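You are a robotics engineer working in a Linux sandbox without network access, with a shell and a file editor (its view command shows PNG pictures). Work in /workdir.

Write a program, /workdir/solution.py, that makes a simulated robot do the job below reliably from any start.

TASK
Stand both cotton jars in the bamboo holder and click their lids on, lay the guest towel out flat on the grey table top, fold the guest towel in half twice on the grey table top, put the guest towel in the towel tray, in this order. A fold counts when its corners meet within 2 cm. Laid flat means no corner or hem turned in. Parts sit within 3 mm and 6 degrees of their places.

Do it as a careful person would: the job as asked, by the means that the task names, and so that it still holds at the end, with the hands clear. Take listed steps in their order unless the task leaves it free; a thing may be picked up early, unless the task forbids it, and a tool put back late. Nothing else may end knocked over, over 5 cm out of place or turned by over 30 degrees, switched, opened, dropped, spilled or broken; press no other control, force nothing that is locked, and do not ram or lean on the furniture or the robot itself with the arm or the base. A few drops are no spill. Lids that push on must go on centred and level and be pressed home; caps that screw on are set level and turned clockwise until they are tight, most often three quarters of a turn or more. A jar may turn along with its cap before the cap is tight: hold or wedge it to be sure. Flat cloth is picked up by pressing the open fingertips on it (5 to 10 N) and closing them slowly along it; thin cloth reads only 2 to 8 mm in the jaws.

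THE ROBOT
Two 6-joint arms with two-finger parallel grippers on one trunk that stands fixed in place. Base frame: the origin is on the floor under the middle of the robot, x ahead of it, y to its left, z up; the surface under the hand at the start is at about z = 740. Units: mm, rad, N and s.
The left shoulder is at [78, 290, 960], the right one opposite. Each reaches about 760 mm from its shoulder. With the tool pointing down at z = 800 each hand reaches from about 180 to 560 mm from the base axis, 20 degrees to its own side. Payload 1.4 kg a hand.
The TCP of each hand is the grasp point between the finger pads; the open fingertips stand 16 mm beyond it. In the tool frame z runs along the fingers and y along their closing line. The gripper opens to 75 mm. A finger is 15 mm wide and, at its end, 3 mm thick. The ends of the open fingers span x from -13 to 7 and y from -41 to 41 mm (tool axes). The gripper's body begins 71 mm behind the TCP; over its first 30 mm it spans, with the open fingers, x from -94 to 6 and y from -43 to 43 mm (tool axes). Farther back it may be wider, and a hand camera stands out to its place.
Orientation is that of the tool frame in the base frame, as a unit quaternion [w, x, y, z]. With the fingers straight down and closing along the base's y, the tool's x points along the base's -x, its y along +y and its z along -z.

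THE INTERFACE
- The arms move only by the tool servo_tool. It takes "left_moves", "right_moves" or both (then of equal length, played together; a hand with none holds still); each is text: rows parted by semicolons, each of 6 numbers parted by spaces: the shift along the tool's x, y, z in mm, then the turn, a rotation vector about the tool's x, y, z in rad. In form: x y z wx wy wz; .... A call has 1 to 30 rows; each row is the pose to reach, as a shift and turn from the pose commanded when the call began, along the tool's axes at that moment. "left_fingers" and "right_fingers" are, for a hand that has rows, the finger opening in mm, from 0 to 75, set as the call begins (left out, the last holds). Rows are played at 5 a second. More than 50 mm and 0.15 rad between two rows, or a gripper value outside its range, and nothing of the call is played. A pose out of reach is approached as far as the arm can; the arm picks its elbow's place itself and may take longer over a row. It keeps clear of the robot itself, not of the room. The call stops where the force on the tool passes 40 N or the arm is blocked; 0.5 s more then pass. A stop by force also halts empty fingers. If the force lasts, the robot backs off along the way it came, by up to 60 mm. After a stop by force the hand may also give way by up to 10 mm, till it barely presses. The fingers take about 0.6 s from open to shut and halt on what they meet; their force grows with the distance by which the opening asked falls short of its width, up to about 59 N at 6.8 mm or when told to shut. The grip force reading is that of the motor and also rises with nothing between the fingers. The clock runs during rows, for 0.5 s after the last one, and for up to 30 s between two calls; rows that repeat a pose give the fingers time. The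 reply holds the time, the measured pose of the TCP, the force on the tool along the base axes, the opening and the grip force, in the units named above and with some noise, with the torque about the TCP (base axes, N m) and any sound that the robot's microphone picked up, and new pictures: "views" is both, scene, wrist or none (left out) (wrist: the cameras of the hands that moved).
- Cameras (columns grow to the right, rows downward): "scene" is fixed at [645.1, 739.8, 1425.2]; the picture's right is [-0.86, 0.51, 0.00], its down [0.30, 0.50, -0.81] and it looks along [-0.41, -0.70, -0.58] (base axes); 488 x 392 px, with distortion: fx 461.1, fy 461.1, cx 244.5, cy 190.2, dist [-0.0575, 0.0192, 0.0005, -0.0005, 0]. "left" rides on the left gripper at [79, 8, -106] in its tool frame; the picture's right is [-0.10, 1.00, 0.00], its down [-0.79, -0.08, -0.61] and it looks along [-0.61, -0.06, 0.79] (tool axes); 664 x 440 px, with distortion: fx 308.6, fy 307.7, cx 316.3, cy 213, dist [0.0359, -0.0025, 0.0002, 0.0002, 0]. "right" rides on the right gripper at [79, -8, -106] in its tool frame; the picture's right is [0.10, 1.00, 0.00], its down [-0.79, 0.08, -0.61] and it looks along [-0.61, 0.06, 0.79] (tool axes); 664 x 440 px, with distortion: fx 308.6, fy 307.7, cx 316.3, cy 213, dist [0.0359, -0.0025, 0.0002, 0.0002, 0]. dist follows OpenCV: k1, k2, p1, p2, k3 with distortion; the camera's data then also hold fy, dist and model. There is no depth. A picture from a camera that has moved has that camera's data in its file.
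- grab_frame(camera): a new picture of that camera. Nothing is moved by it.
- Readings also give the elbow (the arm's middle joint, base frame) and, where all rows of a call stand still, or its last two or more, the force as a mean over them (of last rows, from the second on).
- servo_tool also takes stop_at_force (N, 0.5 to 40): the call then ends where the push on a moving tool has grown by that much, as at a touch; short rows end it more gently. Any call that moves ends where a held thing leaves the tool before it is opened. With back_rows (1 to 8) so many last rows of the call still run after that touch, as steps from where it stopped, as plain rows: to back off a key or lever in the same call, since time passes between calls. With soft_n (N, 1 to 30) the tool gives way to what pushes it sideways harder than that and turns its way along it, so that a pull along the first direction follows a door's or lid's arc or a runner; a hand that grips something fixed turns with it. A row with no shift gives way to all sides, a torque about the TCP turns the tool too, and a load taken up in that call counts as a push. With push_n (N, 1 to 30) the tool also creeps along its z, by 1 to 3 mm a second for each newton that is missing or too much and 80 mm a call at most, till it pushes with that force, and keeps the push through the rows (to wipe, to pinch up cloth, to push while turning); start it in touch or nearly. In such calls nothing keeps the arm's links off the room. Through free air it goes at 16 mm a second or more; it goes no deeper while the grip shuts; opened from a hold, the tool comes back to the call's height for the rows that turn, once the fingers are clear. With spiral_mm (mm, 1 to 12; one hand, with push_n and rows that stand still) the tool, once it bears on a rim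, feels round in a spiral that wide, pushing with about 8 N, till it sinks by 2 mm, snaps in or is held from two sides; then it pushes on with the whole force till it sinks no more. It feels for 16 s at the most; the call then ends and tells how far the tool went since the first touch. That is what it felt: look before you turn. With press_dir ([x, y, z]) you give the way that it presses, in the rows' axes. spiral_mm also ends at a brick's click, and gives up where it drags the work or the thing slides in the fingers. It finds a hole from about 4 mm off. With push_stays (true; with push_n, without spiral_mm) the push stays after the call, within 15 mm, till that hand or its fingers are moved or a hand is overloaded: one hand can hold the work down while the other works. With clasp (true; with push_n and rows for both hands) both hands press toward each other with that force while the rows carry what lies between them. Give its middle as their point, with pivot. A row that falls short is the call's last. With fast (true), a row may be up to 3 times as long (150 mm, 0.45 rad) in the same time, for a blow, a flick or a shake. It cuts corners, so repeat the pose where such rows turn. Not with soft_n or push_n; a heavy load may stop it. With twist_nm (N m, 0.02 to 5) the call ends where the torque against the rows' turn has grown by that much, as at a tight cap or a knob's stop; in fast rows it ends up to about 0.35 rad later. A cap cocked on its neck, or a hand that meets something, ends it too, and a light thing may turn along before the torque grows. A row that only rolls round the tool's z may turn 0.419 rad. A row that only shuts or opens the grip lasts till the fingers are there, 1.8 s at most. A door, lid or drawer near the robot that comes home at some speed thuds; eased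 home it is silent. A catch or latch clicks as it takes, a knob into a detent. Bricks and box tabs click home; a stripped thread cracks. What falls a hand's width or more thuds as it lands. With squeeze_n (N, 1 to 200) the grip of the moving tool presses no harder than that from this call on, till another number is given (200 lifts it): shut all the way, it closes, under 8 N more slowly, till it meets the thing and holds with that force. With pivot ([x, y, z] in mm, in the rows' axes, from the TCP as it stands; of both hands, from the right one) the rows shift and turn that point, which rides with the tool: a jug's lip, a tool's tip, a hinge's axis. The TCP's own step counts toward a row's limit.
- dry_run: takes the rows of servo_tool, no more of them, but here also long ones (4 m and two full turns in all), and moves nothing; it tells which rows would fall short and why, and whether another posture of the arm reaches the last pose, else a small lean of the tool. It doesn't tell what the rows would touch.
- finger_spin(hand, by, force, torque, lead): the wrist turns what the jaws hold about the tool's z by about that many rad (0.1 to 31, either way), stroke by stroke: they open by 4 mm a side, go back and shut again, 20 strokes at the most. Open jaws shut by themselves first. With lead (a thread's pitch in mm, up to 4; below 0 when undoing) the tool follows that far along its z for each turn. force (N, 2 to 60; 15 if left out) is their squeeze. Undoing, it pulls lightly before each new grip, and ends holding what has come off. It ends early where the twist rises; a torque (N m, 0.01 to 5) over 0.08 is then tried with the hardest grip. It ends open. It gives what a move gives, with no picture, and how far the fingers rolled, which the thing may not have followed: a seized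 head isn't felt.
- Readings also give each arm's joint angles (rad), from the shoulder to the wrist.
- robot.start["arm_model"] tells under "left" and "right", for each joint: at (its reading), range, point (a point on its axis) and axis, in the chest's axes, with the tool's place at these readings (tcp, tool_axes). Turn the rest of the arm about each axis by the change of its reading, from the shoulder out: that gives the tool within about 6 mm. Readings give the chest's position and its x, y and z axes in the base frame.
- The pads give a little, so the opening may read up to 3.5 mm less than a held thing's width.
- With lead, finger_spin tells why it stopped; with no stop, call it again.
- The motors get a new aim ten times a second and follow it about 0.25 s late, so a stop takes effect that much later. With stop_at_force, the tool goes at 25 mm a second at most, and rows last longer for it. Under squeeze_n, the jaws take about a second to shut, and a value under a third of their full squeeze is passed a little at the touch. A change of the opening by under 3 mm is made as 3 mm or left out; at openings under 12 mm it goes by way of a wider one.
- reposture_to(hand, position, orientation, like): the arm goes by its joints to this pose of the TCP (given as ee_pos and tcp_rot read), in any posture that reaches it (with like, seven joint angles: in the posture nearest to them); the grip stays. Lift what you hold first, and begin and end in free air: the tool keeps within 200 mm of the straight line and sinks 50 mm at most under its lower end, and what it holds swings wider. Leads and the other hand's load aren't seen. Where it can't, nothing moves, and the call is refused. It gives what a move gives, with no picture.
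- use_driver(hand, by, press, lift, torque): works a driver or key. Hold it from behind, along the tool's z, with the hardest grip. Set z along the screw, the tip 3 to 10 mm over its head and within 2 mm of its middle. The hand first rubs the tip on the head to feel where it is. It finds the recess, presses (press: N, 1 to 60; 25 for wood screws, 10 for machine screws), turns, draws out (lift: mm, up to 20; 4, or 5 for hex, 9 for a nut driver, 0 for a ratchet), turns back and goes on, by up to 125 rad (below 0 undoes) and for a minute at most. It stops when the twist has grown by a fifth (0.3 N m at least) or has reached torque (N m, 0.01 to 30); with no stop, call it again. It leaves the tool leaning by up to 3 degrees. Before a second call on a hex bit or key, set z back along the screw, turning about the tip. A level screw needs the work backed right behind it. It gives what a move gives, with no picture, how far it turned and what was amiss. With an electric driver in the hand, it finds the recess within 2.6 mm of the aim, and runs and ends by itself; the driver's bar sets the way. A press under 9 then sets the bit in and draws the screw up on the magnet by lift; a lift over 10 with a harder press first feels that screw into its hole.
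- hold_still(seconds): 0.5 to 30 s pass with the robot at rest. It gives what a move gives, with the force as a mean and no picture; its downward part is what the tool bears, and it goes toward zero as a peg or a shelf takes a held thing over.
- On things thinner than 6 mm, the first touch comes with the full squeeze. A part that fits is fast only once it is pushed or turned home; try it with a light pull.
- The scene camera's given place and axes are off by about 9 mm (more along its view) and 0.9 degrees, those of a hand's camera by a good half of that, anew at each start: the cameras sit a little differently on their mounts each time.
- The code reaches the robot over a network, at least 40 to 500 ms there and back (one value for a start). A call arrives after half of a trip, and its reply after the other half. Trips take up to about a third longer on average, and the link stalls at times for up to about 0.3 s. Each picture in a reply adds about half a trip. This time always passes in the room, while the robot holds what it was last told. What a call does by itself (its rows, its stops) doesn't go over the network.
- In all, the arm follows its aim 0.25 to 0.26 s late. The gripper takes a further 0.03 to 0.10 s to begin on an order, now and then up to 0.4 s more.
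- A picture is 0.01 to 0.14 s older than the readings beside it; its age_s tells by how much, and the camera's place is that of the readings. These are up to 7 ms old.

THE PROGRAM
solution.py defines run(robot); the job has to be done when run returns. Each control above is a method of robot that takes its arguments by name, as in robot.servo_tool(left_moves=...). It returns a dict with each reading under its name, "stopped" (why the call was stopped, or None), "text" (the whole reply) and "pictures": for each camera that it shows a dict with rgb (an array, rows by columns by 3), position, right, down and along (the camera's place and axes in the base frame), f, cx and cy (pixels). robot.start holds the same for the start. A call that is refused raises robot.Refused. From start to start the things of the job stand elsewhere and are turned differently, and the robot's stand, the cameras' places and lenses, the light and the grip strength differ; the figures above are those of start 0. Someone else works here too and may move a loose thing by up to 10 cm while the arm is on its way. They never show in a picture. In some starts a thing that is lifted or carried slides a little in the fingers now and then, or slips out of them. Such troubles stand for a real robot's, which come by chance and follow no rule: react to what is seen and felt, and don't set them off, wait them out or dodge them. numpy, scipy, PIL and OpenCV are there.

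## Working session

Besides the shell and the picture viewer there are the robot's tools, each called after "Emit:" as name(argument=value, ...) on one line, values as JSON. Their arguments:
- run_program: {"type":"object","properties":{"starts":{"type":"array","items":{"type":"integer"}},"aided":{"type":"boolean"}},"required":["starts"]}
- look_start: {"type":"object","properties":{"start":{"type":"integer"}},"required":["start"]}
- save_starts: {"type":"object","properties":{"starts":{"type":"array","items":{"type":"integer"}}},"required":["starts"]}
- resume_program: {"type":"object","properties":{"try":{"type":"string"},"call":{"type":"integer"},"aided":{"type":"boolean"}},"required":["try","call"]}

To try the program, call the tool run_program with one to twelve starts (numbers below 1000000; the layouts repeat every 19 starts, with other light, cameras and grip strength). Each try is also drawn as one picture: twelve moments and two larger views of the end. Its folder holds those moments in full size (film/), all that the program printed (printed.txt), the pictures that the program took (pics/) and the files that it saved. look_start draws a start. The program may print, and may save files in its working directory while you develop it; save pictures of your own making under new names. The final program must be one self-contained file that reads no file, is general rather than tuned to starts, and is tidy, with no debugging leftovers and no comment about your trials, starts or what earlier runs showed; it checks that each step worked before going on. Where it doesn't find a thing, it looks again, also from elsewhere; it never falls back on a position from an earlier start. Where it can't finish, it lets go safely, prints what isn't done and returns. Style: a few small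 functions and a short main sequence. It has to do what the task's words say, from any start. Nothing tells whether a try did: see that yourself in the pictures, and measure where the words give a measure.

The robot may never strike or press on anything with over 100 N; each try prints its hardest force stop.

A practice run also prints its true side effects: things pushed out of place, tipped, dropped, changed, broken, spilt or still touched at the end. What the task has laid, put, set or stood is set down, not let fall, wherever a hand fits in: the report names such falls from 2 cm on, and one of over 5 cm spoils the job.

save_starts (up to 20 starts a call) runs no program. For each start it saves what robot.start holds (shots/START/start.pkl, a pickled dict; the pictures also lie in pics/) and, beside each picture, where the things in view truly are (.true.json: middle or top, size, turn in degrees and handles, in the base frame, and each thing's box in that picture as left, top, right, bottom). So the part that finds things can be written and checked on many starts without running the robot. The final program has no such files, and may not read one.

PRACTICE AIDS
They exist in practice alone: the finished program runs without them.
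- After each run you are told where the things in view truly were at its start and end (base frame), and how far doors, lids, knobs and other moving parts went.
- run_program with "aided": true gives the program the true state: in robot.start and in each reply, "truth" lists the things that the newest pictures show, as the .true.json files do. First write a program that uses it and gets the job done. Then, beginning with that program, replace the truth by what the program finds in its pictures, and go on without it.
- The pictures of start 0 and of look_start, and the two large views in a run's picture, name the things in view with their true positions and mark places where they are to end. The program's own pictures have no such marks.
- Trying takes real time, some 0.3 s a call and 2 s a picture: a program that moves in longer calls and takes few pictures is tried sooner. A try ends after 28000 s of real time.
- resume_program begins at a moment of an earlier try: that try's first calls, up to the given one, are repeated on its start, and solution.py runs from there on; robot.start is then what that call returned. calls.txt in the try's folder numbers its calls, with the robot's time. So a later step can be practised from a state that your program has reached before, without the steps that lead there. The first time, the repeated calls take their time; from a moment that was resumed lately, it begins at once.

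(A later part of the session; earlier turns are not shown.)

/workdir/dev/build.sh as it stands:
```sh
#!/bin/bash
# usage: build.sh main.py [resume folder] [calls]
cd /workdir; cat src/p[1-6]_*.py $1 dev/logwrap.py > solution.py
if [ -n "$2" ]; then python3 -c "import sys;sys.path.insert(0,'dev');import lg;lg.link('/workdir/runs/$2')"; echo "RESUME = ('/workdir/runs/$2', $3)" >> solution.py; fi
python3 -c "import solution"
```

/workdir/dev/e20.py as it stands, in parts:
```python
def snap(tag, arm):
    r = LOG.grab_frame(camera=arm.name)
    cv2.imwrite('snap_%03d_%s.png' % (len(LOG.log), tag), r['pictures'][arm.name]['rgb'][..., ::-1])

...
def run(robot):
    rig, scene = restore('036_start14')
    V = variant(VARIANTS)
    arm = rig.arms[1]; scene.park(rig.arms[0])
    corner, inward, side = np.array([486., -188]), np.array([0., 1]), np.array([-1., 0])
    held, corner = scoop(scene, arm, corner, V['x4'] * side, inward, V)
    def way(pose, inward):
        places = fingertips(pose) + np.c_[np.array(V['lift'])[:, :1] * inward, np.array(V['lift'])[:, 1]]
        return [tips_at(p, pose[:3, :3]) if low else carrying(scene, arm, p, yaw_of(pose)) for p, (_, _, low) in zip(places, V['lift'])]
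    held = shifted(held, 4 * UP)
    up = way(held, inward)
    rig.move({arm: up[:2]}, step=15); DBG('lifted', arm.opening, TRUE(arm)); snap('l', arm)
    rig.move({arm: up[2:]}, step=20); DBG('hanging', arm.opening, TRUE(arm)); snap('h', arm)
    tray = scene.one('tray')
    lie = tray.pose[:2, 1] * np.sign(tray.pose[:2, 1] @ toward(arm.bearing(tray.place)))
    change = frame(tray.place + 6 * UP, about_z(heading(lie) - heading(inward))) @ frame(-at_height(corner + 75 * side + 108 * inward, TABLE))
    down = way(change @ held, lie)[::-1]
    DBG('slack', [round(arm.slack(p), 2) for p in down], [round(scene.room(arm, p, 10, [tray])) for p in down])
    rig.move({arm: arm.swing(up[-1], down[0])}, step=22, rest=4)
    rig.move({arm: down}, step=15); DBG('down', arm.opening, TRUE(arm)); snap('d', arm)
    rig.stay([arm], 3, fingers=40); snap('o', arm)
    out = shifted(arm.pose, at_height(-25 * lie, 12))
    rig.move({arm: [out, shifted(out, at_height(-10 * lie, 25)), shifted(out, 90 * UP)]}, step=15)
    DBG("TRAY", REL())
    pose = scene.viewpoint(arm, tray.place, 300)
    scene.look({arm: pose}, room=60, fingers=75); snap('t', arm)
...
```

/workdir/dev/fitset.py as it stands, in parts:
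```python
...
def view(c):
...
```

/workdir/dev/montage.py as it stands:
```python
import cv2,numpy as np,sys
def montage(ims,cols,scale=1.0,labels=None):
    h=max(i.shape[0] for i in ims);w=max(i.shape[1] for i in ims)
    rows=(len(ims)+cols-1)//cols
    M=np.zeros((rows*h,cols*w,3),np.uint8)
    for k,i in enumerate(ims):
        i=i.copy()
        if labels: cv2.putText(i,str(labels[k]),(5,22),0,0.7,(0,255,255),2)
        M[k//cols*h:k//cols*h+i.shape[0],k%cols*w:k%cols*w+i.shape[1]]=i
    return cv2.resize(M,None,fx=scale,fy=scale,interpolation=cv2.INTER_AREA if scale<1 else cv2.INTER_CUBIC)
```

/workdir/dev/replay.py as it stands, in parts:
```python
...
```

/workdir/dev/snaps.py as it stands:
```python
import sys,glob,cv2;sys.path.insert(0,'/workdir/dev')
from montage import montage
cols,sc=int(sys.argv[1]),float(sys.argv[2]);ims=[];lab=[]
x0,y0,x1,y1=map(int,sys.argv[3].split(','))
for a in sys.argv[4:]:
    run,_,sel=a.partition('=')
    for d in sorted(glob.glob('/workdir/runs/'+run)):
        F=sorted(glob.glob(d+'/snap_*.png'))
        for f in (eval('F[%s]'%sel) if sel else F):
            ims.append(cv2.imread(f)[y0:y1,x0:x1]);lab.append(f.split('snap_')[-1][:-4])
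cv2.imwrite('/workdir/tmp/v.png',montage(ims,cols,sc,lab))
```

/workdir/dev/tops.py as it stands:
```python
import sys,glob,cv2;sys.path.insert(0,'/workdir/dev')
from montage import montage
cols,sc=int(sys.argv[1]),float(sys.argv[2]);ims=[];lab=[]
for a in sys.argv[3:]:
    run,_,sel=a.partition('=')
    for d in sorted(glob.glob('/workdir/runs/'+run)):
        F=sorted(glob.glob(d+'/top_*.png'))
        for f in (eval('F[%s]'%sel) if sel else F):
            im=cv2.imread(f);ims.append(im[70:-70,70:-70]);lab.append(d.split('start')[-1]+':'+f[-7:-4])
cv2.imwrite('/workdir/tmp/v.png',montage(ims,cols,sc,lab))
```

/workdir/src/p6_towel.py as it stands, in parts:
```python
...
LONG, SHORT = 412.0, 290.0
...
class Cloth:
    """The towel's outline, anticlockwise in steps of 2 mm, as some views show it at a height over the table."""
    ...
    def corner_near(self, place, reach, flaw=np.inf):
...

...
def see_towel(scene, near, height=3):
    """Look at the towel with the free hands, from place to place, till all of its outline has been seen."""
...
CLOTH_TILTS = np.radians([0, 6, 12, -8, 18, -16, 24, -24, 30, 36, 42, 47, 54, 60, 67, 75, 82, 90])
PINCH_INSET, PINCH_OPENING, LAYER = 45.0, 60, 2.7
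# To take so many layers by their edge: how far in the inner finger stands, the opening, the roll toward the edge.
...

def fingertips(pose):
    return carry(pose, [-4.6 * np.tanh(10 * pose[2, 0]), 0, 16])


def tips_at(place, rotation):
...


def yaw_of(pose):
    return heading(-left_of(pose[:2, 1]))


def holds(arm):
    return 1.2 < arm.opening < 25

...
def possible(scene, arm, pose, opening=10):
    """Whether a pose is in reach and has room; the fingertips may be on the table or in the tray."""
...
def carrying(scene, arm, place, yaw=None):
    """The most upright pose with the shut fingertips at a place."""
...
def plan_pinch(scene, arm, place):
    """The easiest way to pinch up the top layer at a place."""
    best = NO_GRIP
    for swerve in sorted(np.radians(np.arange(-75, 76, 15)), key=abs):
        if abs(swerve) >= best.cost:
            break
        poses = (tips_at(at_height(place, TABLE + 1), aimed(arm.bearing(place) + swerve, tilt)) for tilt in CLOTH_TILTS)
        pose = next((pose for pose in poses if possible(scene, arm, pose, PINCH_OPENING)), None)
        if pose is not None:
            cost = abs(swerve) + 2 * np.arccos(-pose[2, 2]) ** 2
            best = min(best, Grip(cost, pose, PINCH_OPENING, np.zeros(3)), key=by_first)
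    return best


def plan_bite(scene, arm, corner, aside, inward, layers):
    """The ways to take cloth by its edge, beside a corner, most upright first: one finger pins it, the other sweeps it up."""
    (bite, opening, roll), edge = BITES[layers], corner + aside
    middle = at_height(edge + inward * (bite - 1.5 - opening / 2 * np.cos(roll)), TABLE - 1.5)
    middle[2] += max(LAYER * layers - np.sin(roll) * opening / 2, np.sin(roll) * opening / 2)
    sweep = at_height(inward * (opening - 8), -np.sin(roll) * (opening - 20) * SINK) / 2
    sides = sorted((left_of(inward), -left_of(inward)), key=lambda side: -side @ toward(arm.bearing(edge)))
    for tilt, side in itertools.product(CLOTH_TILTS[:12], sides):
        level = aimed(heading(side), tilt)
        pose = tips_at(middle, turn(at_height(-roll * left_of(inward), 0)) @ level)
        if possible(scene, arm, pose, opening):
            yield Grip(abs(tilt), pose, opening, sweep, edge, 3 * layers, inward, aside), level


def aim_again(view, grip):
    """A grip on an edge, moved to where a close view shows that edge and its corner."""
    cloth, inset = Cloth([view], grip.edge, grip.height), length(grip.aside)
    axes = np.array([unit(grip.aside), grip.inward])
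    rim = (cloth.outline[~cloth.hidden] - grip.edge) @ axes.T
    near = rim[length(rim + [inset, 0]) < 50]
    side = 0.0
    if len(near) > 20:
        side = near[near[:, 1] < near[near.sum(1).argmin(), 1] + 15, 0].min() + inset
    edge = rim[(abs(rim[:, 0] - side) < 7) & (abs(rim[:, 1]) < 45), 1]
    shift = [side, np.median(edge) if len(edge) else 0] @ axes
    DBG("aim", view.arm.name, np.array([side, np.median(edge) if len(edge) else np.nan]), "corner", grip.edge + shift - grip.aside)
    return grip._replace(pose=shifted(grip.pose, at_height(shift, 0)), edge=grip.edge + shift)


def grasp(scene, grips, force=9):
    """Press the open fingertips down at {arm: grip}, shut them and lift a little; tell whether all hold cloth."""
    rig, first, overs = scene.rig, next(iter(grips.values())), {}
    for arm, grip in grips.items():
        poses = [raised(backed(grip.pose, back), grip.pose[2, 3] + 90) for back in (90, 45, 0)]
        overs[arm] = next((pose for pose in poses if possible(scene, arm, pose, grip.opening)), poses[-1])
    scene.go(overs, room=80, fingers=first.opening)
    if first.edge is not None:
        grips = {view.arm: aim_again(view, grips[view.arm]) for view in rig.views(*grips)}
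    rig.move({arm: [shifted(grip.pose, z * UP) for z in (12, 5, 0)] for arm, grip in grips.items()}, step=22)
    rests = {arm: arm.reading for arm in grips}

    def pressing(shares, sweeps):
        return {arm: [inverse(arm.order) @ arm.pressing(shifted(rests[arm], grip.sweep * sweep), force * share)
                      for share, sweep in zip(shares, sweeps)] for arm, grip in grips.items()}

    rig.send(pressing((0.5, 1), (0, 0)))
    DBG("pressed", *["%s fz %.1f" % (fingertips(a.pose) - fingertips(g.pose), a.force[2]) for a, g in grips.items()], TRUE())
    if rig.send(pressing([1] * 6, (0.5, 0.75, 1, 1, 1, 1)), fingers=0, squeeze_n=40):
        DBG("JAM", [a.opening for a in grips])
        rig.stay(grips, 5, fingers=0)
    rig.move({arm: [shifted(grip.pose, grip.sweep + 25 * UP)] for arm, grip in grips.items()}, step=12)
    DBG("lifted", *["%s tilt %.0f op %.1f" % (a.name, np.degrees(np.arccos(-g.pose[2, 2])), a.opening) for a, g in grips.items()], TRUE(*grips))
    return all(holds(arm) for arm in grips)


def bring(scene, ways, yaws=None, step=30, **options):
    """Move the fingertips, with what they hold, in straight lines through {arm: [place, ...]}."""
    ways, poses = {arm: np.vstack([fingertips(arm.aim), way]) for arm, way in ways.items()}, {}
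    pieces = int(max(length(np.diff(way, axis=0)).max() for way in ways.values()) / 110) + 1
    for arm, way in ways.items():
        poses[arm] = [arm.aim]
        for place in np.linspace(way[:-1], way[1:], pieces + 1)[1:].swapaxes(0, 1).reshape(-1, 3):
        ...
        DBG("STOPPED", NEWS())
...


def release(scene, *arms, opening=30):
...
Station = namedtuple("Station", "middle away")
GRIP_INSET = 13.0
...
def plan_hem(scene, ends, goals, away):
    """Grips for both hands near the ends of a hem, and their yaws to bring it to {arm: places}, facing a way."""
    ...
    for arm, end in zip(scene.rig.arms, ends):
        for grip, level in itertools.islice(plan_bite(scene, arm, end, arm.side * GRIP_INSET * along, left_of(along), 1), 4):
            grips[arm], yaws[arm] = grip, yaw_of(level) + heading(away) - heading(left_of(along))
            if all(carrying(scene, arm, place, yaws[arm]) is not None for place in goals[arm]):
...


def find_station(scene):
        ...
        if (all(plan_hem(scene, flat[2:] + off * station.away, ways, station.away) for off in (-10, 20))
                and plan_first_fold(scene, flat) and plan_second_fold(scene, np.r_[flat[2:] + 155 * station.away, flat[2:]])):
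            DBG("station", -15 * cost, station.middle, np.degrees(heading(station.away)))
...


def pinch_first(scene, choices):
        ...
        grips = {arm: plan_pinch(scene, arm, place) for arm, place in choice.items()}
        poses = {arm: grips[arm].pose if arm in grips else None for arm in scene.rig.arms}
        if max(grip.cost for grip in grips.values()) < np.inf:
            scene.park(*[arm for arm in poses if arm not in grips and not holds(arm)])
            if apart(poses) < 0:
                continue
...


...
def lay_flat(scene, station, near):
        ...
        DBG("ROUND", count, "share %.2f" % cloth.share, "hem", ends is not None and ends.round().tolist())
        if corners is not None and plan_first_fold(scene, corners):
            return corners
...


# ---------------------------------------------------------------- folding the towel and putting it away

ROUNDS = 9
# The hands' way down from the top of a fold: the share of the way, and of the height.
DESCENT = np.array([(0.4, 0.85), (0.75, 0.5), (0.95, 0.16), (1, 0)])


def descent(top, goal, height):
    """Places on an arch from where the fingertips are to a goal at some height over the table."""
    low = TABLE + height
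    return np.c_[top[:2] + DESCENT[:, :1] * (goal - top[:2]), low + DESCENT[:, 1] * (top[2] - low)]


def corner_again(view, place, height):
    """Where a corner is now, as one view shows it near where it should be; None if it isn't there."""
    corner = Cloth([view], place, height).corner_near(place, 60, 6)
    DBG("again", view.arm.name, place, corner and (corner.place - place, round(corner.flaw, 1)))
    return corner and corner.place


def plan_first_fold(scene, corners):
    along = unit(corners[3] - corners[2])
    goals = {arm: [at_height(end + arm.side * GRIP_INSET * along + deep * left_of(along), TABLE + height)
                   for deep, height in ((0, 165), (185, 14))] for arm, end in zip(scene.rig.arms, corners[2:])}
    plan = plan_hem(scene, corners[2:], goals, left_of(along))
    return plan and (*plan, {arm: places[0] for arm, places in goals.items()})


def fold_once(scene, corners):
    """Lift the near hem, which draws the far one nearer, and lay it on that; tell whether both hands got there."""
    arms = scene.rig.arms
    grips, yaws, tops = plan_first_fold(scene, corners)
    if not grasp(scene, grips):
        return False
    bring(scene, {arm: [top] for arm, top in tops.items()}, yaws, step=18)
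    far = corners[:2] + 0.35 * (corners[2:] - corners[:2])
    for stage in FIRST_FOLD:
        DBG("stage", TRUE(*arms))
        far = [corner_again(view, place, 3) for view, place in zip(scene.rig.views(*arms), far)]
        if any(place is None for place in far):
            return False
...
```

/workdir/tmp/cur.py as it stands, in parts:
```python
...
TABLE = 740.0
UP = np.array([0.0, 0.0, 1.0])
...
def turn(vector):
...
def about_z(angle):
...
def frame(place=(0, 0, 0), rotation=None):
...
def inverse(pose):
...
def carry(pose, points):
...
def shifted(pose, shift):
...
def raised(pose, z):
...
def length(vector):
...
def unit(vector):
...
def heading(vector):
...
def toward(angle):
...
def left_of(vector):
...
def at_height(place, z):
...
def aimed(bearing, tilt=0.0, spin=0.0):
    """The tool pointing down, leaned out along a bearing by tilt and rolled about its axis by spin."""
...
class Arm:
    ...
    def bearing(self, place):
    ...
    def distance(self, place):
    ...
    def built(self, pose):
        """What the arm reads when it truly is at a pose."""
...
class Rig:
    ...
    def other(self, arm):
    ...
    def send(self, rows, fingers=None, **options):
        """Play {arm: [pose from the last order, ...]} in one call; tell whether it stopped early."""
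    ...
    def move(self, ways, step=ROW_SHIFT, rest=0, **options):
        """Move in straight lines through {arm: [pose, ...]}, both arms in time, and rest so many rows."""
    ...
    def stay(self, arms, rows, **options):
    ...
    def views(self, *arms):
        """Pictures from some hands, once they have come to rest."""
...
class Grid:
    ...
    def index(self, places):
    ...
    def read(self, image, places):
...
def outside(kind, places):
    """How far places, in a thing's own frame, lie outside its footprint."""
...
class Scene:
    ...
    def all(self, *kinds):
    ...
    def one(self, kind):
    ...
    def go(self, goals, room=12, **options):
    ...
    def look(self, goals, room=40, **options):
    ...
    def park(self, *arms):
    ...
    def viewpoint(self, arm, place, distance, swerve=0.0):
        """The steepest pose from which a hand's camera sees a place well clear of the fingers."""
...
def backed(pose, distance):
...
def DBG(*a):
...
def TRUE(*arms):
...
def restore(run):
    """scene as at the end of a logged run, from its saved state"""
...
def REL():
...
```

Emit:
resume_program(try="042_start14", call=191, aided=true)

```text
start 14: the program ran to its end; ended at 509 s after 30 calls; force stops 0; side effects: none; picture: runs/043_start14/film.png
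truly, at the start (base frame, mm): bamboo holder middle [449.0, 291.0, 750.0], turned 106.0 degrees; cotton bud jar middle [249.0, 228.0, 775.0], turned -94.0 degrees; cotton pad jar middle [694.0, 150.0, 775.0], turned 37.0 degrees; bamboo lid middle [290.0, 355.0, 754.0], turned 132.0 degrees; bamboo lid middle [275.0, 103.0, 754.0], turned 80.0 degrees; guest towel middle [484.0, -90.0, 759.0], its own corners [[427.0, -85.0, 743.0], [477.0, -197.0, 743.0], [632.0, -8.0, 743.0], [369.0, -44.0, 761.0]], 32% lying open; tray top [388.0, -475.0, 746.0], turned -90.0 degrees; towel tray middle [388.0, -475.0, 752.0], turned -90.0 degrees
truly, at the end (base frame, mm): bamboo holder middle [449.0, 291.0, 750.0], turned 107.0 degrees; cotton bud jar middle [461.0, 250.0, 783.0], turned -80.0 degrees; cotton pad jar middle [436.0, 333.0, 783.0], turned 56.0 degrees; bamboo lid middle [461.0, 250.0, 826.0], turned 110.0 degrees; bamboo lid middle [436.0, 333.0, 826.0], turned 129.0 degrees; guest towel middle [352.0, -495.0, 762.0], its own corners [[255.0, -534.0, 775.0], [259.0, -524.0, 781.0], [252.0, -534.0, 766.0], [256.0, -521.0, 769.0]], 24% lying open; grey table top top [538.0, -100.0, 740.0], turned -90.0 degrees; tray top [388.0, -475.0, 746.0], turned -90.0 degrees; towel tray middle [388.0, -475.0, 752.0], turned -90.0 degrees; box of nitrile gloves middle [788.0, -600.0, 773.0], turned -84.0 degrees
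variant 0 {'x4': 45, 'bite': 52, 'ops': [70, 57, 44, 32, 22], 'rise': 14, 'most': 0.55, 'force': 10, 'lift': [(0, 0, 1), (8, 35, 1), (40, 100, 1), (100, 175, 0), (145, 225, 0), (150, 270, 0)]}
calls 31 clock None real 122
```

```bash
cd /workdir; cat runs/043_start14/dbg.txt; python3 dev/snaps.py 4 0.62 0,0,664,440 043_start14
```

```text
[0] variant {'x4': 45, 'bite': 52, 'ops': [70, 57, 44, 32, 22], 'rise': 14, 'most': 0.55, 'force': 10, 'lift': [(0, 0, 1), (8, 35, 1), (40, 100, 1), (100, 175, 0), (145, 225, 0), (150, 270, 0)]}
[3] aim right [-5. -2.] corner [ 491. -190.]
[5] pressed [ 2.4 -0.1  0.6] [-1.9 -1.2  7.3]
[7] step 57 56.9 [ 0.8 -4.5 -0.4] [ 4.4 -1.3 12.3] False
[9] step 44 43.0 [-0.  -6.5 -1.1] [-0.2 -3.6 15. ] False
[11] step 32 32.5 [-0.5 -9.7 -0.5] [ 4.6 -7.  20.4] False
[13] step 22 22.3 [ -1.  -10.4  -0.6] [  1.7 -12.6  24.1] False
[15] step 0 14.9 [-2.2  3.7 -0.3] [-2.4 -4.5 13.8] False
[17] lifted 12.8 [[475,-163,803],[465,-160,820],[472,-155,778],[473,-148,778]] 0.24 r[444,-139,776]
[19] hanging 12.4 [[462,-16,1052],[447,-9,1062],[469,-14,1026],[471,-8,1026]] 0.11 r[443,3,1008]
[20] slack [np.float64(0.15), np.float64(0.18), np.float64(0.15), np.float64(0.83), np.float64(0.73), np.float64(0.69)] [234, 228, 189, 88, 45, 10]
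[23] down 9.7 [[303,-515,792],[299,-518,806],[312,-518,765],[318,-520,769]] 0.2 r[327,-498,765]
[27] TRAY REL [[3,0,35],[7,10,41],[0,0,26],[4,13,29]] short pairs 11 14 long pairs 12 13 diag 3 4 open 0.24
```

View /workdir/tmp/v.png

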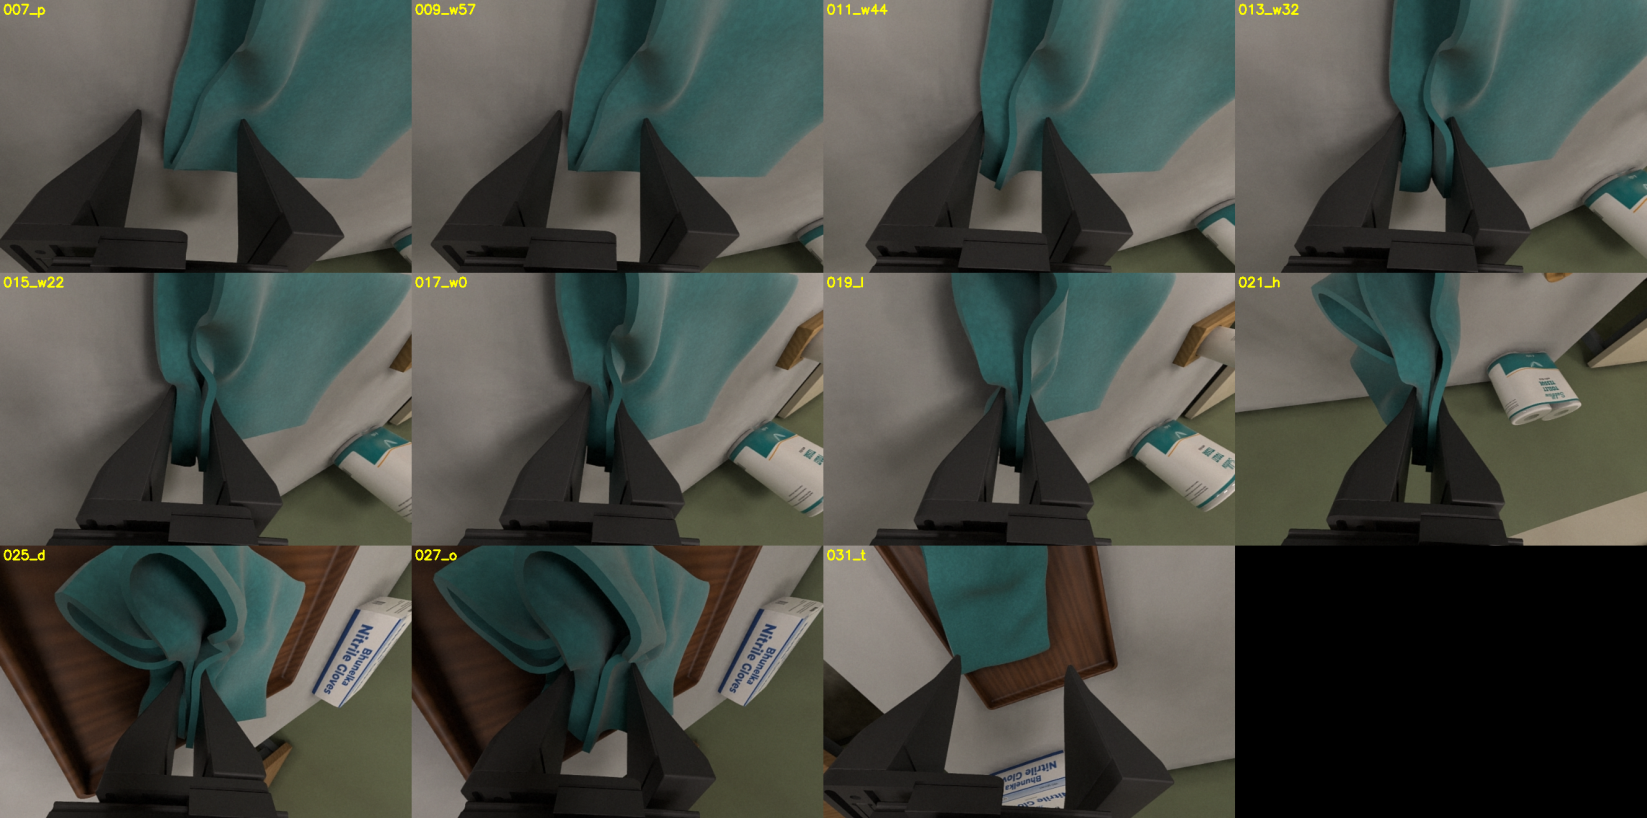

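```bash
cd /workdir; cp -r src tmp/src_before_scoop; cat tmp/t14.py; cat dev/mock3.py | head -50
```

```text
import sys;sys.path.insert(0,'/workdir/tmp');from t13 import *
ims=[]
for s in range(19):
    sc,tw=layout(s);t0=time.time();print(s,end=' ')
    im=np.full((300,400,3),255,np.uint8);px=lambda p:np.stack([200-np.asarray(p)[...,1]/4,260-np.asarray(p)[...,0]/4],-1).round().astype(np.int32)
    for t in sc.things:
        z=S.KINDS[t.kind].size
        if len(z)==2: cv2.polylines(im,[px(S.carry(t.pose,np.array([[1,1,0],[1,-1,0],[-1,-1,0],[-1,1,0]])*[z[0]/2,z[1]/2,0]))],True,(0,0,0))
    cv2.rectangle(im,px([168,437]).tolist(),px([-68,-437]).tolist(),(150,150,150))
    for a in sc.rig.arms: cv2.circle(im,px(a.foot).tolist(),660//4,(255,200,200))
    for k,p in enumerate(tw):cv2.circle(im,px(p).tolist(),2,(0,0,255) if k==2 else (0,160,0),-1)
    try:
        st=S.find_station(sc);F=S.station_points(st,np.array([1,-1,1,-1])*206,np.array([1,1,-1,-1])*145);cv2.polylines(im,[px(F[[0,1,3,2]])],True,(160,160,0),2)
        P=S.plan_second_fold(sc,np.r_[F[2:]+155*st.away,F[2:]]);a=P.grip.pose[:2,3];b=P.goal+P.reach;cv2.arrowedLine(im,px(a).tolist(),px(b).tolist(),(255,0,0) if P.arm.side>0 else (0,0,255))
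        Q=S.plan_put_away(sc,(F[2]+F[3])/2+80*st.away,S.unit(b-a));cv2.arrowedLine(im,px(Q.down[0][:2,3]).tolist(),px(Q.down[-1][:2,3]).tolist(),(0,0,255))
        tl=lambda p:round(np.degrees(np.arccos(-p[2,2])))
        G,Y,_=S.plan_first_fold(sc,F)
        print('hem',[(tl(G[k].pose),round(np.degrees(Y[k])),tl(S.carrying(sc,k,S.laying_way(st,k,386)[-1],Y[k]))) for k in G],'f2',P.arm.name,tl(P.level),'tray',round(np.degrees(Q.cost)),end=' ')
    except S.Failed as e:print(e,end='')
    print('%.1fs'%(time.time()-t0));ims.append(im)
cv2.imwrite('tmp/v.png',montage(ims,5,0.8,[str(i) for i in range(19)]))
"""python3 dev/mock3.py RUN IDX: any towel experiment on an ideal robot, towel always flat"""
import sys;sys.argv=['x',*sys.argv[1:3],'0']
exec(open('/workdir/dev/mock.py').read().split('for i in range(int')[0])
import cv2;S=solution
shutil.rmtree('/workdir/tmp/mock',ignore_errors=True);os.mkdir('/workdir/tmp/mock');os.chdir('/workdir/tmp/mock')
def ev(views,colour,grid,z):
    im=np.full(grid.places.shape[:2],-1,np.float32);P=np.array([(285,-280),(575,-280),(575,130),(285,130)],float)
    cv2.fillPoly(im,[grid.index(P).round().astype(np.int32)],1);return im
S.evidence=ev
S.run(Mock());os.system('cat err.txt 2>/dev/null; cut -c1-110 dbg.txt | head -%s'%os.environ.get('N',14))
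```

```bash
cd /workdir; python3 - <<'E'
s=open('src/p6_towel.py').read()
def sub(a,b,new):
    global s
    i=s.index(a); j=s.index(b,i) if b else len(s)
    s=s[:i]+new+s[j:]
sub("PINCH_INSET, PINCH_OPENING, LAYER","def fingertips",'''PINCH_INSET, PINCH_OPENING = 45.0, 60
# How far from their edge so many layers are pinned to take them.
BITES = {1: 20, 2: 31, 4: 52}
# A grip shuts in steps, each with its pose and opening. One on an edge has that edge's place and height,
# the way into the cloth, and the way and distance from the nearer corner.
Grip = namedtuple("Grip", "cost poses openings yaw edge height inward aside", defaults=[None] * 7)
NO_GRIP = Grip(np.inf)


''')
s=s.replace("Grip(cost, pose, PINCH_OPENING, np.zeros(3))","Grip(cost, [pose, pose], [PINCH_OPENING, 0])")
sub("def plan_bite","def aim_again",'''def plan_bite(scene, arm, corner, aside, inward, layers):
    """The ways to take cloth by its edge, beside a corner, most upright first.

    The inner finger pins the cloth, and the hand rolls so that the outer one sweeps along the table and under it.
    """
    edge, rise = corner + aside, 3.5 * layers
    pin = at_height(edge + BITES[layers] * inward, TABLE - 1.5 + rise)
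    openings = [*range(BITES[layers] + 18, 8 + 3 * layers, -12), 0]
    widths = np.maximum(openings, 2.7 * layers)
    rolls = np.arcsin(np.minimum(rise / widths, 0.15 + 0.1 * layers))
    sides = sorted((left_of(inward), -left_of(inward)), key=lambda side: -side @ toward(arm.bearing(edge)))
    for tilt, side in itertools.product(CLOTH_TILTS[:12], sides):
        poses = (tips_at(pin - width / 2 * at_height(np.cos(roll) * inward, np.sin(roll)),
                         turn(at_height(-roll * left_of(inward), 0)) @ aimed(heading(side), tilt))
                 for width, roll in zip(widths, rolls))
        grip = Grip(abs(tilt), list(poses), openings, heading(side), edge, 3 * layers, inward, aside)
        if fits(scene, arm, grip):
            yield grip


def fits(scene, arm, grip):
    return all(possible(scene, arm, grip.poses[step], max(10, grip.openings[step])) for step in (0, -1))


''')
s=s.replace("return grip._replace(pose=shifted(grip.pose, at_height(shift, 0)), edge=grip.edge + shift)","return grip._replace(poses=[shifted(pose, at_height(shift, 0)) for pose in grip.poses])")
sub("def grasp","def bring",'''def grasp(scene, grips, force=9):
    """Press the open fingertips down at {arm: grip}, shut them and lift a little; tell whether all hold cloth."""
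    rig, first, overs = scene.rig, next(iter(grips.values())), {}
    for arm, grip in grips.items():
        poses = [raised(backed(grip.poses[0], back), grip.poses[0][2, 3] + 90) for back in (90, 45, 0)]
        overs[arm] = next((pose for pose in poses if possible(scene, arm, pose, grip.openings[0])), poses[-1])
    scene.go(overs, room=80, fingers=first.openings[0])
    if first.edge is not None:
        grips = {view.arm: aim_again(view, grips[view.arm]) for view in rig.views(*grips)}
    rig.move({arm: [shifted(grip.poses[0], z * UP) for z in (25, 12, 5, 0)] for arm, grip in grips.items()}, step=22)
    for step, opening in enumerate(first.openings):
        if step < 2:
            sunk = {arm: UP * (fingertips(arm.pose) - fingertips(grip.poses[0])) for arm, grip in grips.items()}
        shares = [0.5, 1] if step == 0 else [1 if first.edge is None else 0.75**step] * (1 if opening else 6)
        if rig.send({arm: [inverse(arm.order) @ arm.pressing(arm.built(shifted(grip.poses[step], sunk[arm])), force * share)
                           for share in shares] for arm, grip in grips.items()}, fingers=opening, squeeze_n=40):
            DBG("JAM", step)
            rig.stay(grips, 5, fingers=opening)
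        if first.edge is not None: DBG("  step", opening, *["%s %s" % (fingertips(a.pose) - fingertips(g.poses[step]), a.force) for a, g in grips.items()])
    rig.move({arm: [shifted(grip.poses[-1], 25 * UP)] for arm, grip in grips.items()}, step=12)
    DBG("lifted", *["%s tilt %.0f op %.1f" % (a.name, np.degrees(np.arccos(-g.poses[0][2, 2])), a.opening) for a, g in grips.items()], TRUE(*grips))
    return all(holds(arm) for arm in grips)


''')
s=s.replace('''        for grip, level in itertools.islice(plan_bite(scene, arm, end, arm.side * GRIP_INSET * along, left_of(along), 1), 4):
            grips[arm], yaws[arm] = grip, yaw_of(level) + heading(away) - heading(left_of(along))''','''        for grip in itertools.islice(plan_bite(scene, arm, end, arm.side * GRIP_INSET * along, left_of(along), 1), 4):
            grips[arm], yaws[arm] = grip, grip.yaw + heading(away) - heading(left_of(along))''')
s=s.replace("poses = {arm: grips[arm].pose if arm in grips else None for arm in scene.rig.arms}\n        if max(grip.cost for grip in grips.values()) < np.inf:\n","if max(grip.cost for grip in grips.values()) < np.inf:\n            poses = {arm: grips[arm].poses[0] if arm in grips else None for arm in scene.rig.arms}\n")
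s=s.replace('''def yaw_of(pose):
    return heading(-left_of(pose[:2, 1]))


''','')
s=s.replace("and plan_first_fold(scene, flat) and plan_second_fold(scene, np.r_[flat[2:] + 155 * station.away, flat[2:]])):","and plan_folds(scene, flat)):")
s=s.replace("if corners is not None and plan_first_fold(scene, corners):","if corners is not None and plan_folds(scene, corners):")
sub("# ---------------------------------------------------------------- folding the towel",None,'''# ---------------------------------------------------------------- folding the towel and putting it away

ROUNDS = 14
# A fold: how far from its corner the end is held, how high it is lifted, how far that draws the other end
# nearer, and the way down to that end in two stages, each after a look: how far short of it, and how high.
Fold = namedtuple("Fold", "inset top draw stages")
FIRST = Fold(GRIP_INSET, 165, 100, [[(115, 140), (60, 95), (32, 60)], [(10, 30), (0, 14)]])
SECOND = Fold(70, 230, 92, [[(192, 190), (132, 140), (77, 85)], [(42, 50), (22, 24)]])
# The inner layer of the second fold comes out longer, so the first fold sets it back by so much.
SET_BACK = 8
# The hand's way when it lifts the folded towel: how far toward its spine, how high, and whether it is still rolled.
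LIFT = np.array([(0, 0, 1), (8, 35, 1), (40, 100, 1), (100, 175, 0), (145, 225, 0), (150, 270, 0)])
Plan2 = namedtuple("Plan2", "cost arm grip goal")


def corner_again(view, place, height):
    """Where a corner is now, as one view shows it near where it should be; None if it isn't there."""
    corner = Cloth([view], place, height).corner_near(place, 60, 6)
    DBG("again", view.arm.name, place, corner and (corner.place - place, round(corner.flaw, 1)))
    return corner and corner.place


def plan_folds(scene, corners):
    """The grips and yaws for the first fold, and the way that the second one will go; None if either is out of reach."""
    away = left_of(unit(corners[3] - corners[2]))
    goals = {arm: [at_height(end - arm.side * GRIP_INSET * left_of(away) + deep * away, TABLE + height)
                   for deep, height in ((0, FIRST.top), (SHORT - FIRST.draw, 14))]
             for arm, end in zip(scene.rig.arms, corners[2:])}
    first = plan_hem(scene, corners[2:], goals, away)
    second = first and plan_second_fold(scene, np.r_[corners[2:] + (SHORT - FIRST.draw) * away, corners[2:] + 40 * away])
    return second and (*first, second.grip.inward)


def fold_once(scene, corners):
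    """Lift the near hem, which draws the far one nearer, and lay it on that; tell whether both hands got there."""
    arms = scene.rig.arms
    grips, yaws, onward = plan_folds(scene, corners)
    if not grasp(scene, grips):
        return False
    bring(scene, {arm: [at_height(grip.edge, TABLE + FIRST.top)] for arm, grip in grips.items()}, yaws, step=18)
    far = corners[:2] + FIRST.draw * unit(corners[2:] - corners[:2])
    for stage in FIRST.stages:
        DBG("stage", TRUE(*arms))
        far = [corner_again(view, place, 3) for view, place in zip(scene.rig.views(*arms), far)]
        if any(place is None for place in far):
            return False
        along = unit(far[1] - far[0])
        goals = [end + arm.side * FIRST.inset * along + SET_BACK * onward - in_jaws(arm) * left_of(along)
                 for arm, end in zip(arms, far)]
        bring(scene, {arm: [at_height(goal - short * left_of(along), TABLE + height) for short, height in stage]
                      for arm, goal in zip(arms, goals)}, yaws, step=15)
    DBG("over", TRUE(*arms))
    brought = all(holds(arm) for arm in arms)
    release(scene, *arms)
    return brought


def in_jaws(arm):
    """How much of a hem lies beyond the fingertips; it is more when they hold it doubled."""
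    return 8 if arm.opening < 3 else 28


def plan_second_fold(scene, strip):
    """The easiest way to lay one end of a strip, given by its corners with the hems' first, on the other."""
    plans = []
    for start, end in (strip[:2], strip[1::-1]):
        along = unit(end - start)
        across = left_of(along) * np.sign(left_of(along) @ (strip[2] - strip[0]))
        goal = end - SECOND.draw * along
        lift = plan_lift(scene, goal, across, -along)
        for arm in scene.rig.arms if lift else ():
            for grip in itertools.islice(plan_bite(scene, arm, start, SECOND.inset * across, along, 2), 4):
                poses = [carrying(scene, arm, at_height(place + grip.aside, TABLE + height), grip.yaw)
                         for place, height in ((start + 40 * along, SECOND.top), (goal - 22 * along, 24))]
                if all(pose is not None for pose in poses):
                    cost = grip.cost + abs(np.arccos(-poses[1][2, 2]) - grip.cost) + lift[1].cost
                    plans.append(Plan2(cost, arm, grip, goal))
                    break
    return min(plans, key=by_first, default=None)


def fold_again(scene, strip):
    """Lay one end of the folded towel on the other; tell which way it went, or None if it didn't get there."""
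    plan = plan_second_fold(scene, strip)
    if plan is None:
        return None
    rig, (_, arm, grip, goal) = scene.rig, plan
    scene.park(rig.other(arm))
    if not grasp(scene, {arm: grip}):
        return None
    bring(scene, {arm: [at_height(grip.edge + ahead * grip.inward, TABLE + height)
                        for ahead, height in ((25, 100), (40, SECOND.top))]}, {arm: grip.yaw}, step=18)
    for stage in SECOND.stages:
        DBG("stage", arm.opening, TRUE(arm))
        seen = corner_again(rig.views(arm)[0], goal, 14)
        goal = goal if seen is None else seen
        bring(scene, {arm: [at_height(goal + grip.aside - short * grip.inward, TABLE + height)
                            for short, height in stage]}, {arm: grip.yaw}, step=15)
    DBG("over", arm.opening, TRUE(arm), 'tilt %.0f' % np.degrees(np.arccos(-arm.pose[2, 2])))
    brought = holds(arm)
    release(scene, arm, opening=34)
    return grip.inward if brought else None


def lifting_way(scene, arm, grip):
    """The poses by which a hand lifts the folded towel, or None if some are out of reach."""
    held = shifted(grip.poses[-1], 2 * UP)
    places = fingertips(held) + np.c_[LIFT[:, :1] * grip.inward, LIFT[:, 1]]
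    way = [tips_at(place, held[:3, :3]) if rolled else carrying(scene, arm, place, grip.yaw)
           for place, rolled in zip(places, LIFT[:, 2])]
    return way if all(pose is not None and possible(scene, arm, pose) for pose in way) else None


def in_tray(scene, arm, grip):
    """A grip on the folded towel as it is with the towel in the middle of the tray, or None if that can't be."""
    tray = scene.one("tray")
    middle = at_height(grip.edge - grip.aside + 75 * unit(grip.aside) + 108 * grip.inward, TABLE)
    for lie in sorted((tray.pose[:2, 1], -tray.pose[:2, 1]), key=lambda lie: -lie @ toward(arm.bearing(tray.place))):
        swing = heading(lie) - heading(grip.inward)
        change = frame(tray.place + 10 * UP, about_z(swing)) @ frame(-middle)
        there = grip._replace(poses=[change @ pose for pose in grip.poses], yaw=grip.yaw + swing, inward=lie)
        if fits(scene, arm, there) and lifting_way(scene, arm, there):
            return there
    return None


def plan_lift(scene, corner, across, inward):
    """The hand and grip that take the folded towel next to its four corners and can lay it in the tray."""
    arm = min(scene.rig.arms, key=lambda arm: arm.distance(scene.one("tray").place))
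    grips = itertools.islice(plan_bite(scene, arm, corner, 45 * across, inward, 4), 8)
    return next(((arm, grip) for grip in grips if lifting_way(scene, arm, grip) and in_tray(scene, arm, grip)), None)


def put_away(scene, corner, across, inward):
    """Carry the folded towel into the tray, and let go of it just as it was taken; tell whether it got there."""
    plan = plan_lift(scene, corner, across, inward)
    if plan is None:
        return False
    rig, (arm, grip) = scene.rig, plan
    scene.park(rig.other(arm))
    if not grasp(scene, {arm: grip}, 10):
        return False
    up, there = lifting_way(scene, arm, grip), in_tray(scene, arm, grip)
    rig.move({arm: up[1:]}, step=20)
    DBG("hanging", arm.opening, TRUE(arm))
    down = lifting_way(scene, arm, there)[::-1]
    rig.move({arm: arm.swing(up[-1], down[0])}, step=22, rest=4)
    rig.move({arm: down}, step=15)
    DBG("down", arm.opening, TRUE(arm))
    brought = holds(arm)
    for pose, opening in zip(there.poses[-2::-1], there.openings[-2::-1]):
        rig.move({arm: [pose]}, fingers=opening)
    release(scene, arm, opening=75)
    return brought
''')
open('src/p6_towel.py','w').write(s)
E
cat > dev/e21.py <<'E'
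def side_look(scene, arm, place, tag):
    pose = scene.viewpoint(arm, at_height(place, TABLE), 300)
    if pose is not None:
        cv2.imwrite('snap_%03d_%s.png' % (len(LOG.log), tag), scene.look({arm: pose}, room=60, fingers=75)[0].picture['rgb'][..., ::-1])
def dims(cloth, away):
    box = cloth.box(away); sides = length(box[[0, 0]] - box[[1, 2]])
    DBG('box', box.round().tolist(), sides, 'fill %.2f' % (cloth.share * LONG * SHORT / sides.prod()))
    return box
def folds(scene, station, corners):
    if not fold_once(scene, corners): return
    cloth = see_towel(scene, corners[2:].mean(0) + 115 * station.away, 8)
    DBG("FOLD1", REL())
    way = fold_again(scene, dims(cloth, station.away))
    if way is None: return
    cloth = see_towel(scene, cloth.middle + 10 * way, 12)
    DBG("FOLD2", REL())
    box = dims(cloth, station.away)
    end = int(way @ (box[1] - box[0]) > 0)
    put_away(scene, box[end], unit(box[end + 2] - box[end]), unit(box[1 - end] - box[end]))
    cloth = see_towel(scene, scene.one("tray").place[:2], 18)
    dims(cloth, scene.one("tray").pose[:2, 0])
    DBG("TRAY", REL(), 'outside %.0f' % outside("tray", carry(inverse(scene.one("tray").pose), np.insert(cloth.outline, 2, 0, -1))).max())
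    return True
def run(robot):
    rig, scene = restore('036_start14')
    station = Station(np.array([430., -70]), toward(0))
    corners = np.array([[569., 129], [571, -277], [274, 141], [275, -278]])
    folds(scene, station, corners)
E
rm -rf tmp/queue; mkdir tmp/queue; dev/build.sh dev/e21.py; cat tmp/t13.py | head -30
```

```text
import sys,json,glob,pickle,time;sys.path.insert(0,'/workdir/dev')
import replay,numpy as np,cv2
S=replay.load();S.DBG=lambda*a:print(*a,end=' ')
from montage import montage
NAME={'bamboo holder':'holder','towel tray':'tray','grey table top':'table'}
def layout(s):
    T={}
    for f in glob.glob(f'/workdir/shots/{s}/pics/*.true.json')+glob.glob(f'/workdir/shots/{s+19}/pics/*.true.json'):
        for t in json.load(open(f))['things']:
            c=t.get('centre',t.get('top'))
            if t['name'] in NAME: T[NAME[t['name']]]=S.Thing(NAME[t['name']],S.frame([c[0],c[1],740],S.about_z(np.radians(t['yaw']))))
            if t['name']=='guest towel':tw=np.array(t['own_corners'])
    class R: start=pickle.load(open(f'/workdir/shots/{s}/start.pkl','rb'))
    sc=S.Scene(S.Rig(R));sc.things=list(T.values())
    if not sc.all('tray'): sc.things.append(S.Thing('tray',sc.one('table').pose@S.frame([375,-150,0])))
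    far=max(S.pockets(sc),key=lambda p:S.reach_to(sc,p));a=min(sc.rig.arms,key=lambda a:a.distance(far))
    if a.distance(far)>665: sc.one('holder').pose=S.shifted(sc.one('holder').pose,S.at_height(-S.toward(a.bearing(far))*(a.distance(far)-655),0))
    for p in S.pockets(sc): sc.things+=[S.Thing('green jar',S.frame(p)),S.Thing('lid',S.frame(p+[0,0,64]))]
    return sc,tw
if __name__=='__main__':
  ims=[]
  for s in range(19):
    sc,tw=layout(s);t0=time.time();print(s,end=' ')
    im=np.full((300,400,3),255,np.uint8);px=lambda p:np.stack([200-np.asarray(p)[...,1]/4,260-np.asarray(p)[...,0]/4],-1).round().astype(np.int32)
    for t in sc.things:
        z=S.KINDS[t.kind].size
        if len(z)==2: cv2.polylines(im,[px(S.carry(t.pose,np.array([[1,1,0],[1,-1,0],[-1,-1,0],[-1,1,0]])*[z[0]/2,z[1]/2,0]))],True,(0,0,0))
    cv2.rectangle(im,px([168,437]).tolist(),px([-68,-437]).tolist(),(150,150,150))
    for a in sc.rig.arms: cv2.circle(im,px(a.foot).tolist(),660//4,(255,200,200))
    for k,p in enumerate(tw):cv2.circle(im,px(p).tolist(),2,(0,0,255) if k==2 else (0,160,0),-1)
```

Emit:
resume_program(try="036_start14", call=163, aided=true)

```text
start 14: the program ran to its end; ended at 489 s after 46 calls; force stops 1, the hardest at 45 N; side effects: gt towel is still touched; picture: runs/044_start14/film.png
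truly, at the start (base frame, mm): bamboo holder middle [449.0, 291.0, 750.0], turned 106.0 degrees; cotton bud jar middle [249.0, 228.0, 775.0], turned -94.0 degrees; cotton pad jar middle [694.0, 150.0, 775.0], turned 37.0 degrees; bamboo lid middle [290.0, 355.0, 754.0], turned 132.0 degrees; bamboo lid middle [275.0, 103.0, 754.0], turned 80.0 degrees; guest towel middle [484.0, -90.0, 759.0], its own corners [[427.0, -85.0, 743.0], [477.0, -197.0, 743.0], [632.0, -8.0, 743.0], [369.0, -44.0, 761.0]], 32% lying open; tray top [388.0, -475.0, 746.0], turned -90.0 degrees; towel tray middle [388.0, -475.0, 752.0], turned -90.0 degrees
truly, at the end (base frame, mm): bamboo holder middle [449.0, 291.0, 750.0], turned 107.0 degrees; cotton bud jar middle [461.0, 250.0, 783.0], turned -80.0 degrees; cotton pad jar middle [436.0, 333.0, 783.0], turned 56.0 degrees; bamboo lid middle [461.0, 250.0, 826.0], turned 110.0 degrees; bamboo lid middle [436.0, 333.0, 826.0], turned 129.0 degrees; guest towel middle [405.0, -48.0, 752.0], its own corners [[458.0, -138.0, 780.0], [454.0, -118.0, 785.0], [463.0, -134.0, 748.0], [460.0, -138.0, 764.0]], 26% lying open; grey table top top [538.0, -100.0, 740.0], turned -90.0 degrees; tray top [388.0, -475.0, 746.0], turned -90.0 degrees; towel tray middle [388.0, -475.0, 752.0], turned -90.0 degrees
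Refused('row 1 steps farther than a row can; nothing moved') ['folds', 'put_away', 'grasp', 'send', 'call', 'call']
calls 46 clock 488.4 real 169
```

```bash
cd /workdir; cat runs/044_start14/dbg.txt; cat runs/044_start14/err.txt | tail -3;  python3 dev/tops.py 2 0.8 044_start14
```

```text
[2] aim left [ 3. -0.] corner [274. 138.]
[2] aim right [3. 2.] corner [ 277. -275.]
[4]   step 38 [ 1.5 -0.3  2.3] [-1.3  1.7  4.3] [ 0.3 -0.8  3.6] [-2.5  1.7 12.9]
[5]   step 26 [-2.3  0.7  2.4] [-0.8  0.   6.2] [-8.7 -1.4  3.3] [-0.4  1.2 15.7]
[6] JAM 2
[7]   step 14 [-1.9 -1.3  3.4] [-2.   1.4  2.9] [-15.   -2.6   3.9] [-2.4  2.2  9.3]
[8]   step 0 [-1.4 -1.   2.3] [-0.7 -3.5 10.6] [-1.6 -1.6  3.6] [-2.7  3.8 10.9]
[9] lifted left tilt 5 op 3.6 right tilt 5 op 2.5 [[293,137,765],[545,143,745],[555,-273,747],[292,-273,765]] 0.94 l[291,125,764] r[294,-262,764]
[10] stage [[281,138,903],[443,159,745],[473,-251,747],[276,-274,904]] 0.65 l[278,126,902] r[276,-264,902]
[11] again left [469.1 133.1] (array([-25.7,  23.4]), np.float64(1.5))
[11] again right [ 471.  -277.3] (array([ 5.8, 25.1]), np.float64(1.7))
[12] stage [[384,144,801],[443,159,745],[471,-251,747],[433,-260,804]] 0.51 l[383,133,800] r[434,-249,800]
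[13] again left [443.4 156.5] (array([ 0.1, -0.6]), np.float64(1.5))
[13] again right [ 476.8 -252.3] (array([-5.3, -1.8]), np.float64(1.8))
[14] over [[417,146,757],[446,157,747],[474,-249,745],[460,-261,759]] 0.51 l[416,135,756] r[459,-250,755]
[16] released [[441,156,760],[443,160,745],[469,-252,747],[468,-256,756]] 0.52
[18] seen 2 views [[441,156,760],[443,160,745],[469,-252,747],[468,-256,756]] 0.52
[18] FOLD1 REL [[-2,-4,20],[0,0,5],[25,-412,7],[24,-416,16]] short pairs 4 4 long pairs 413 413 diag 409 417 open 0.52
[18] box [[451.0, 170.0], [472.0, -262.0], [301.0, 163.0], [322.0, -269.0]] [432.7 150.3] fill 0.94
[21] aim left [-2.5 10.5] corner [454.  159.9]
[23]   step 49 [-1.1  2.   1.8] [ 3.4 -1.9 10.1]
[24]   step 37 [-2.2  5.3  1.3] [ 0.4  1.1 10.5]
[25] JAM 2
[26]   step 25 [-3.  10.8  2.2] [0.5 0.8 3.8]
[27]   step 0 [-2.3  1.   1. ] [1.5 0.1 5.3]
[28] lifted left tilt 8 op 4.8 [[442,147,782],[428,154,765],[471,-246,747],[469,-248,756]] 0.49 l[384,128,767]
[29] stage 4.6 [[445,129,989],[435,142,977],[465,-133,747],[464,-135,756]] 0.35 l[384,125,969]
[30] again left [ 467.5 -170. ] (array([-5.6, 37.6]), np.float64(1.3))
[31] stage 4.6 [[450,-48,847],[440,-45,843],[465,-133,747],[464,-135,756]] 0.28 l[389,-58,824]
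[32] again left [ 462.  -132.4] (array([ 5.1, -2.6]), np.float64(3.8))
[33] over 4.6 [[457,-103,791],[445,-100,791],[467,-142,747],[465,-145,756]] 0.27 l[396,-114,764] tilt 12
[35] released [[465,-143,759],[460,-123,763],[466,-138,745],[466,-141,753]] 0.27
[37] seen 2 views [[465,-143,759],[460,-123,763],[466,-138,745],[466,-141,753]] 0.27
[37] FOLD2 REL [[-1,-5,19],[-6,15,23],[0,0,5],[0,-3,13]] short pairs 21 3 long pairs 16 2 diag 5 19 open 0.27
[37] box [[473.0, 68.0], [476.0, -143.0], [315.0, 66.0], [318.0, -145.0]] [211.2 157.9] fill 0.94
[40] aim right [6.8 0.1] corner [ 469.4 -143.2]
[42]   step 70 [-2.2 -0.7  1.2] [7.3 1.1 6.1]
[43]   step 58 [-2.8 -3.1  0.3] [ 1.5 -0.7  7.6]
[44]   step 46 [-2.8 -4.4  0.8] [-2.1 -1.8  6.9]
[45]   step 34 [-3.7 -4.6  1.4] [ 1.1 -2.6  9.2]
Refused: row 1 steps farther than a row can; nothing moved
```

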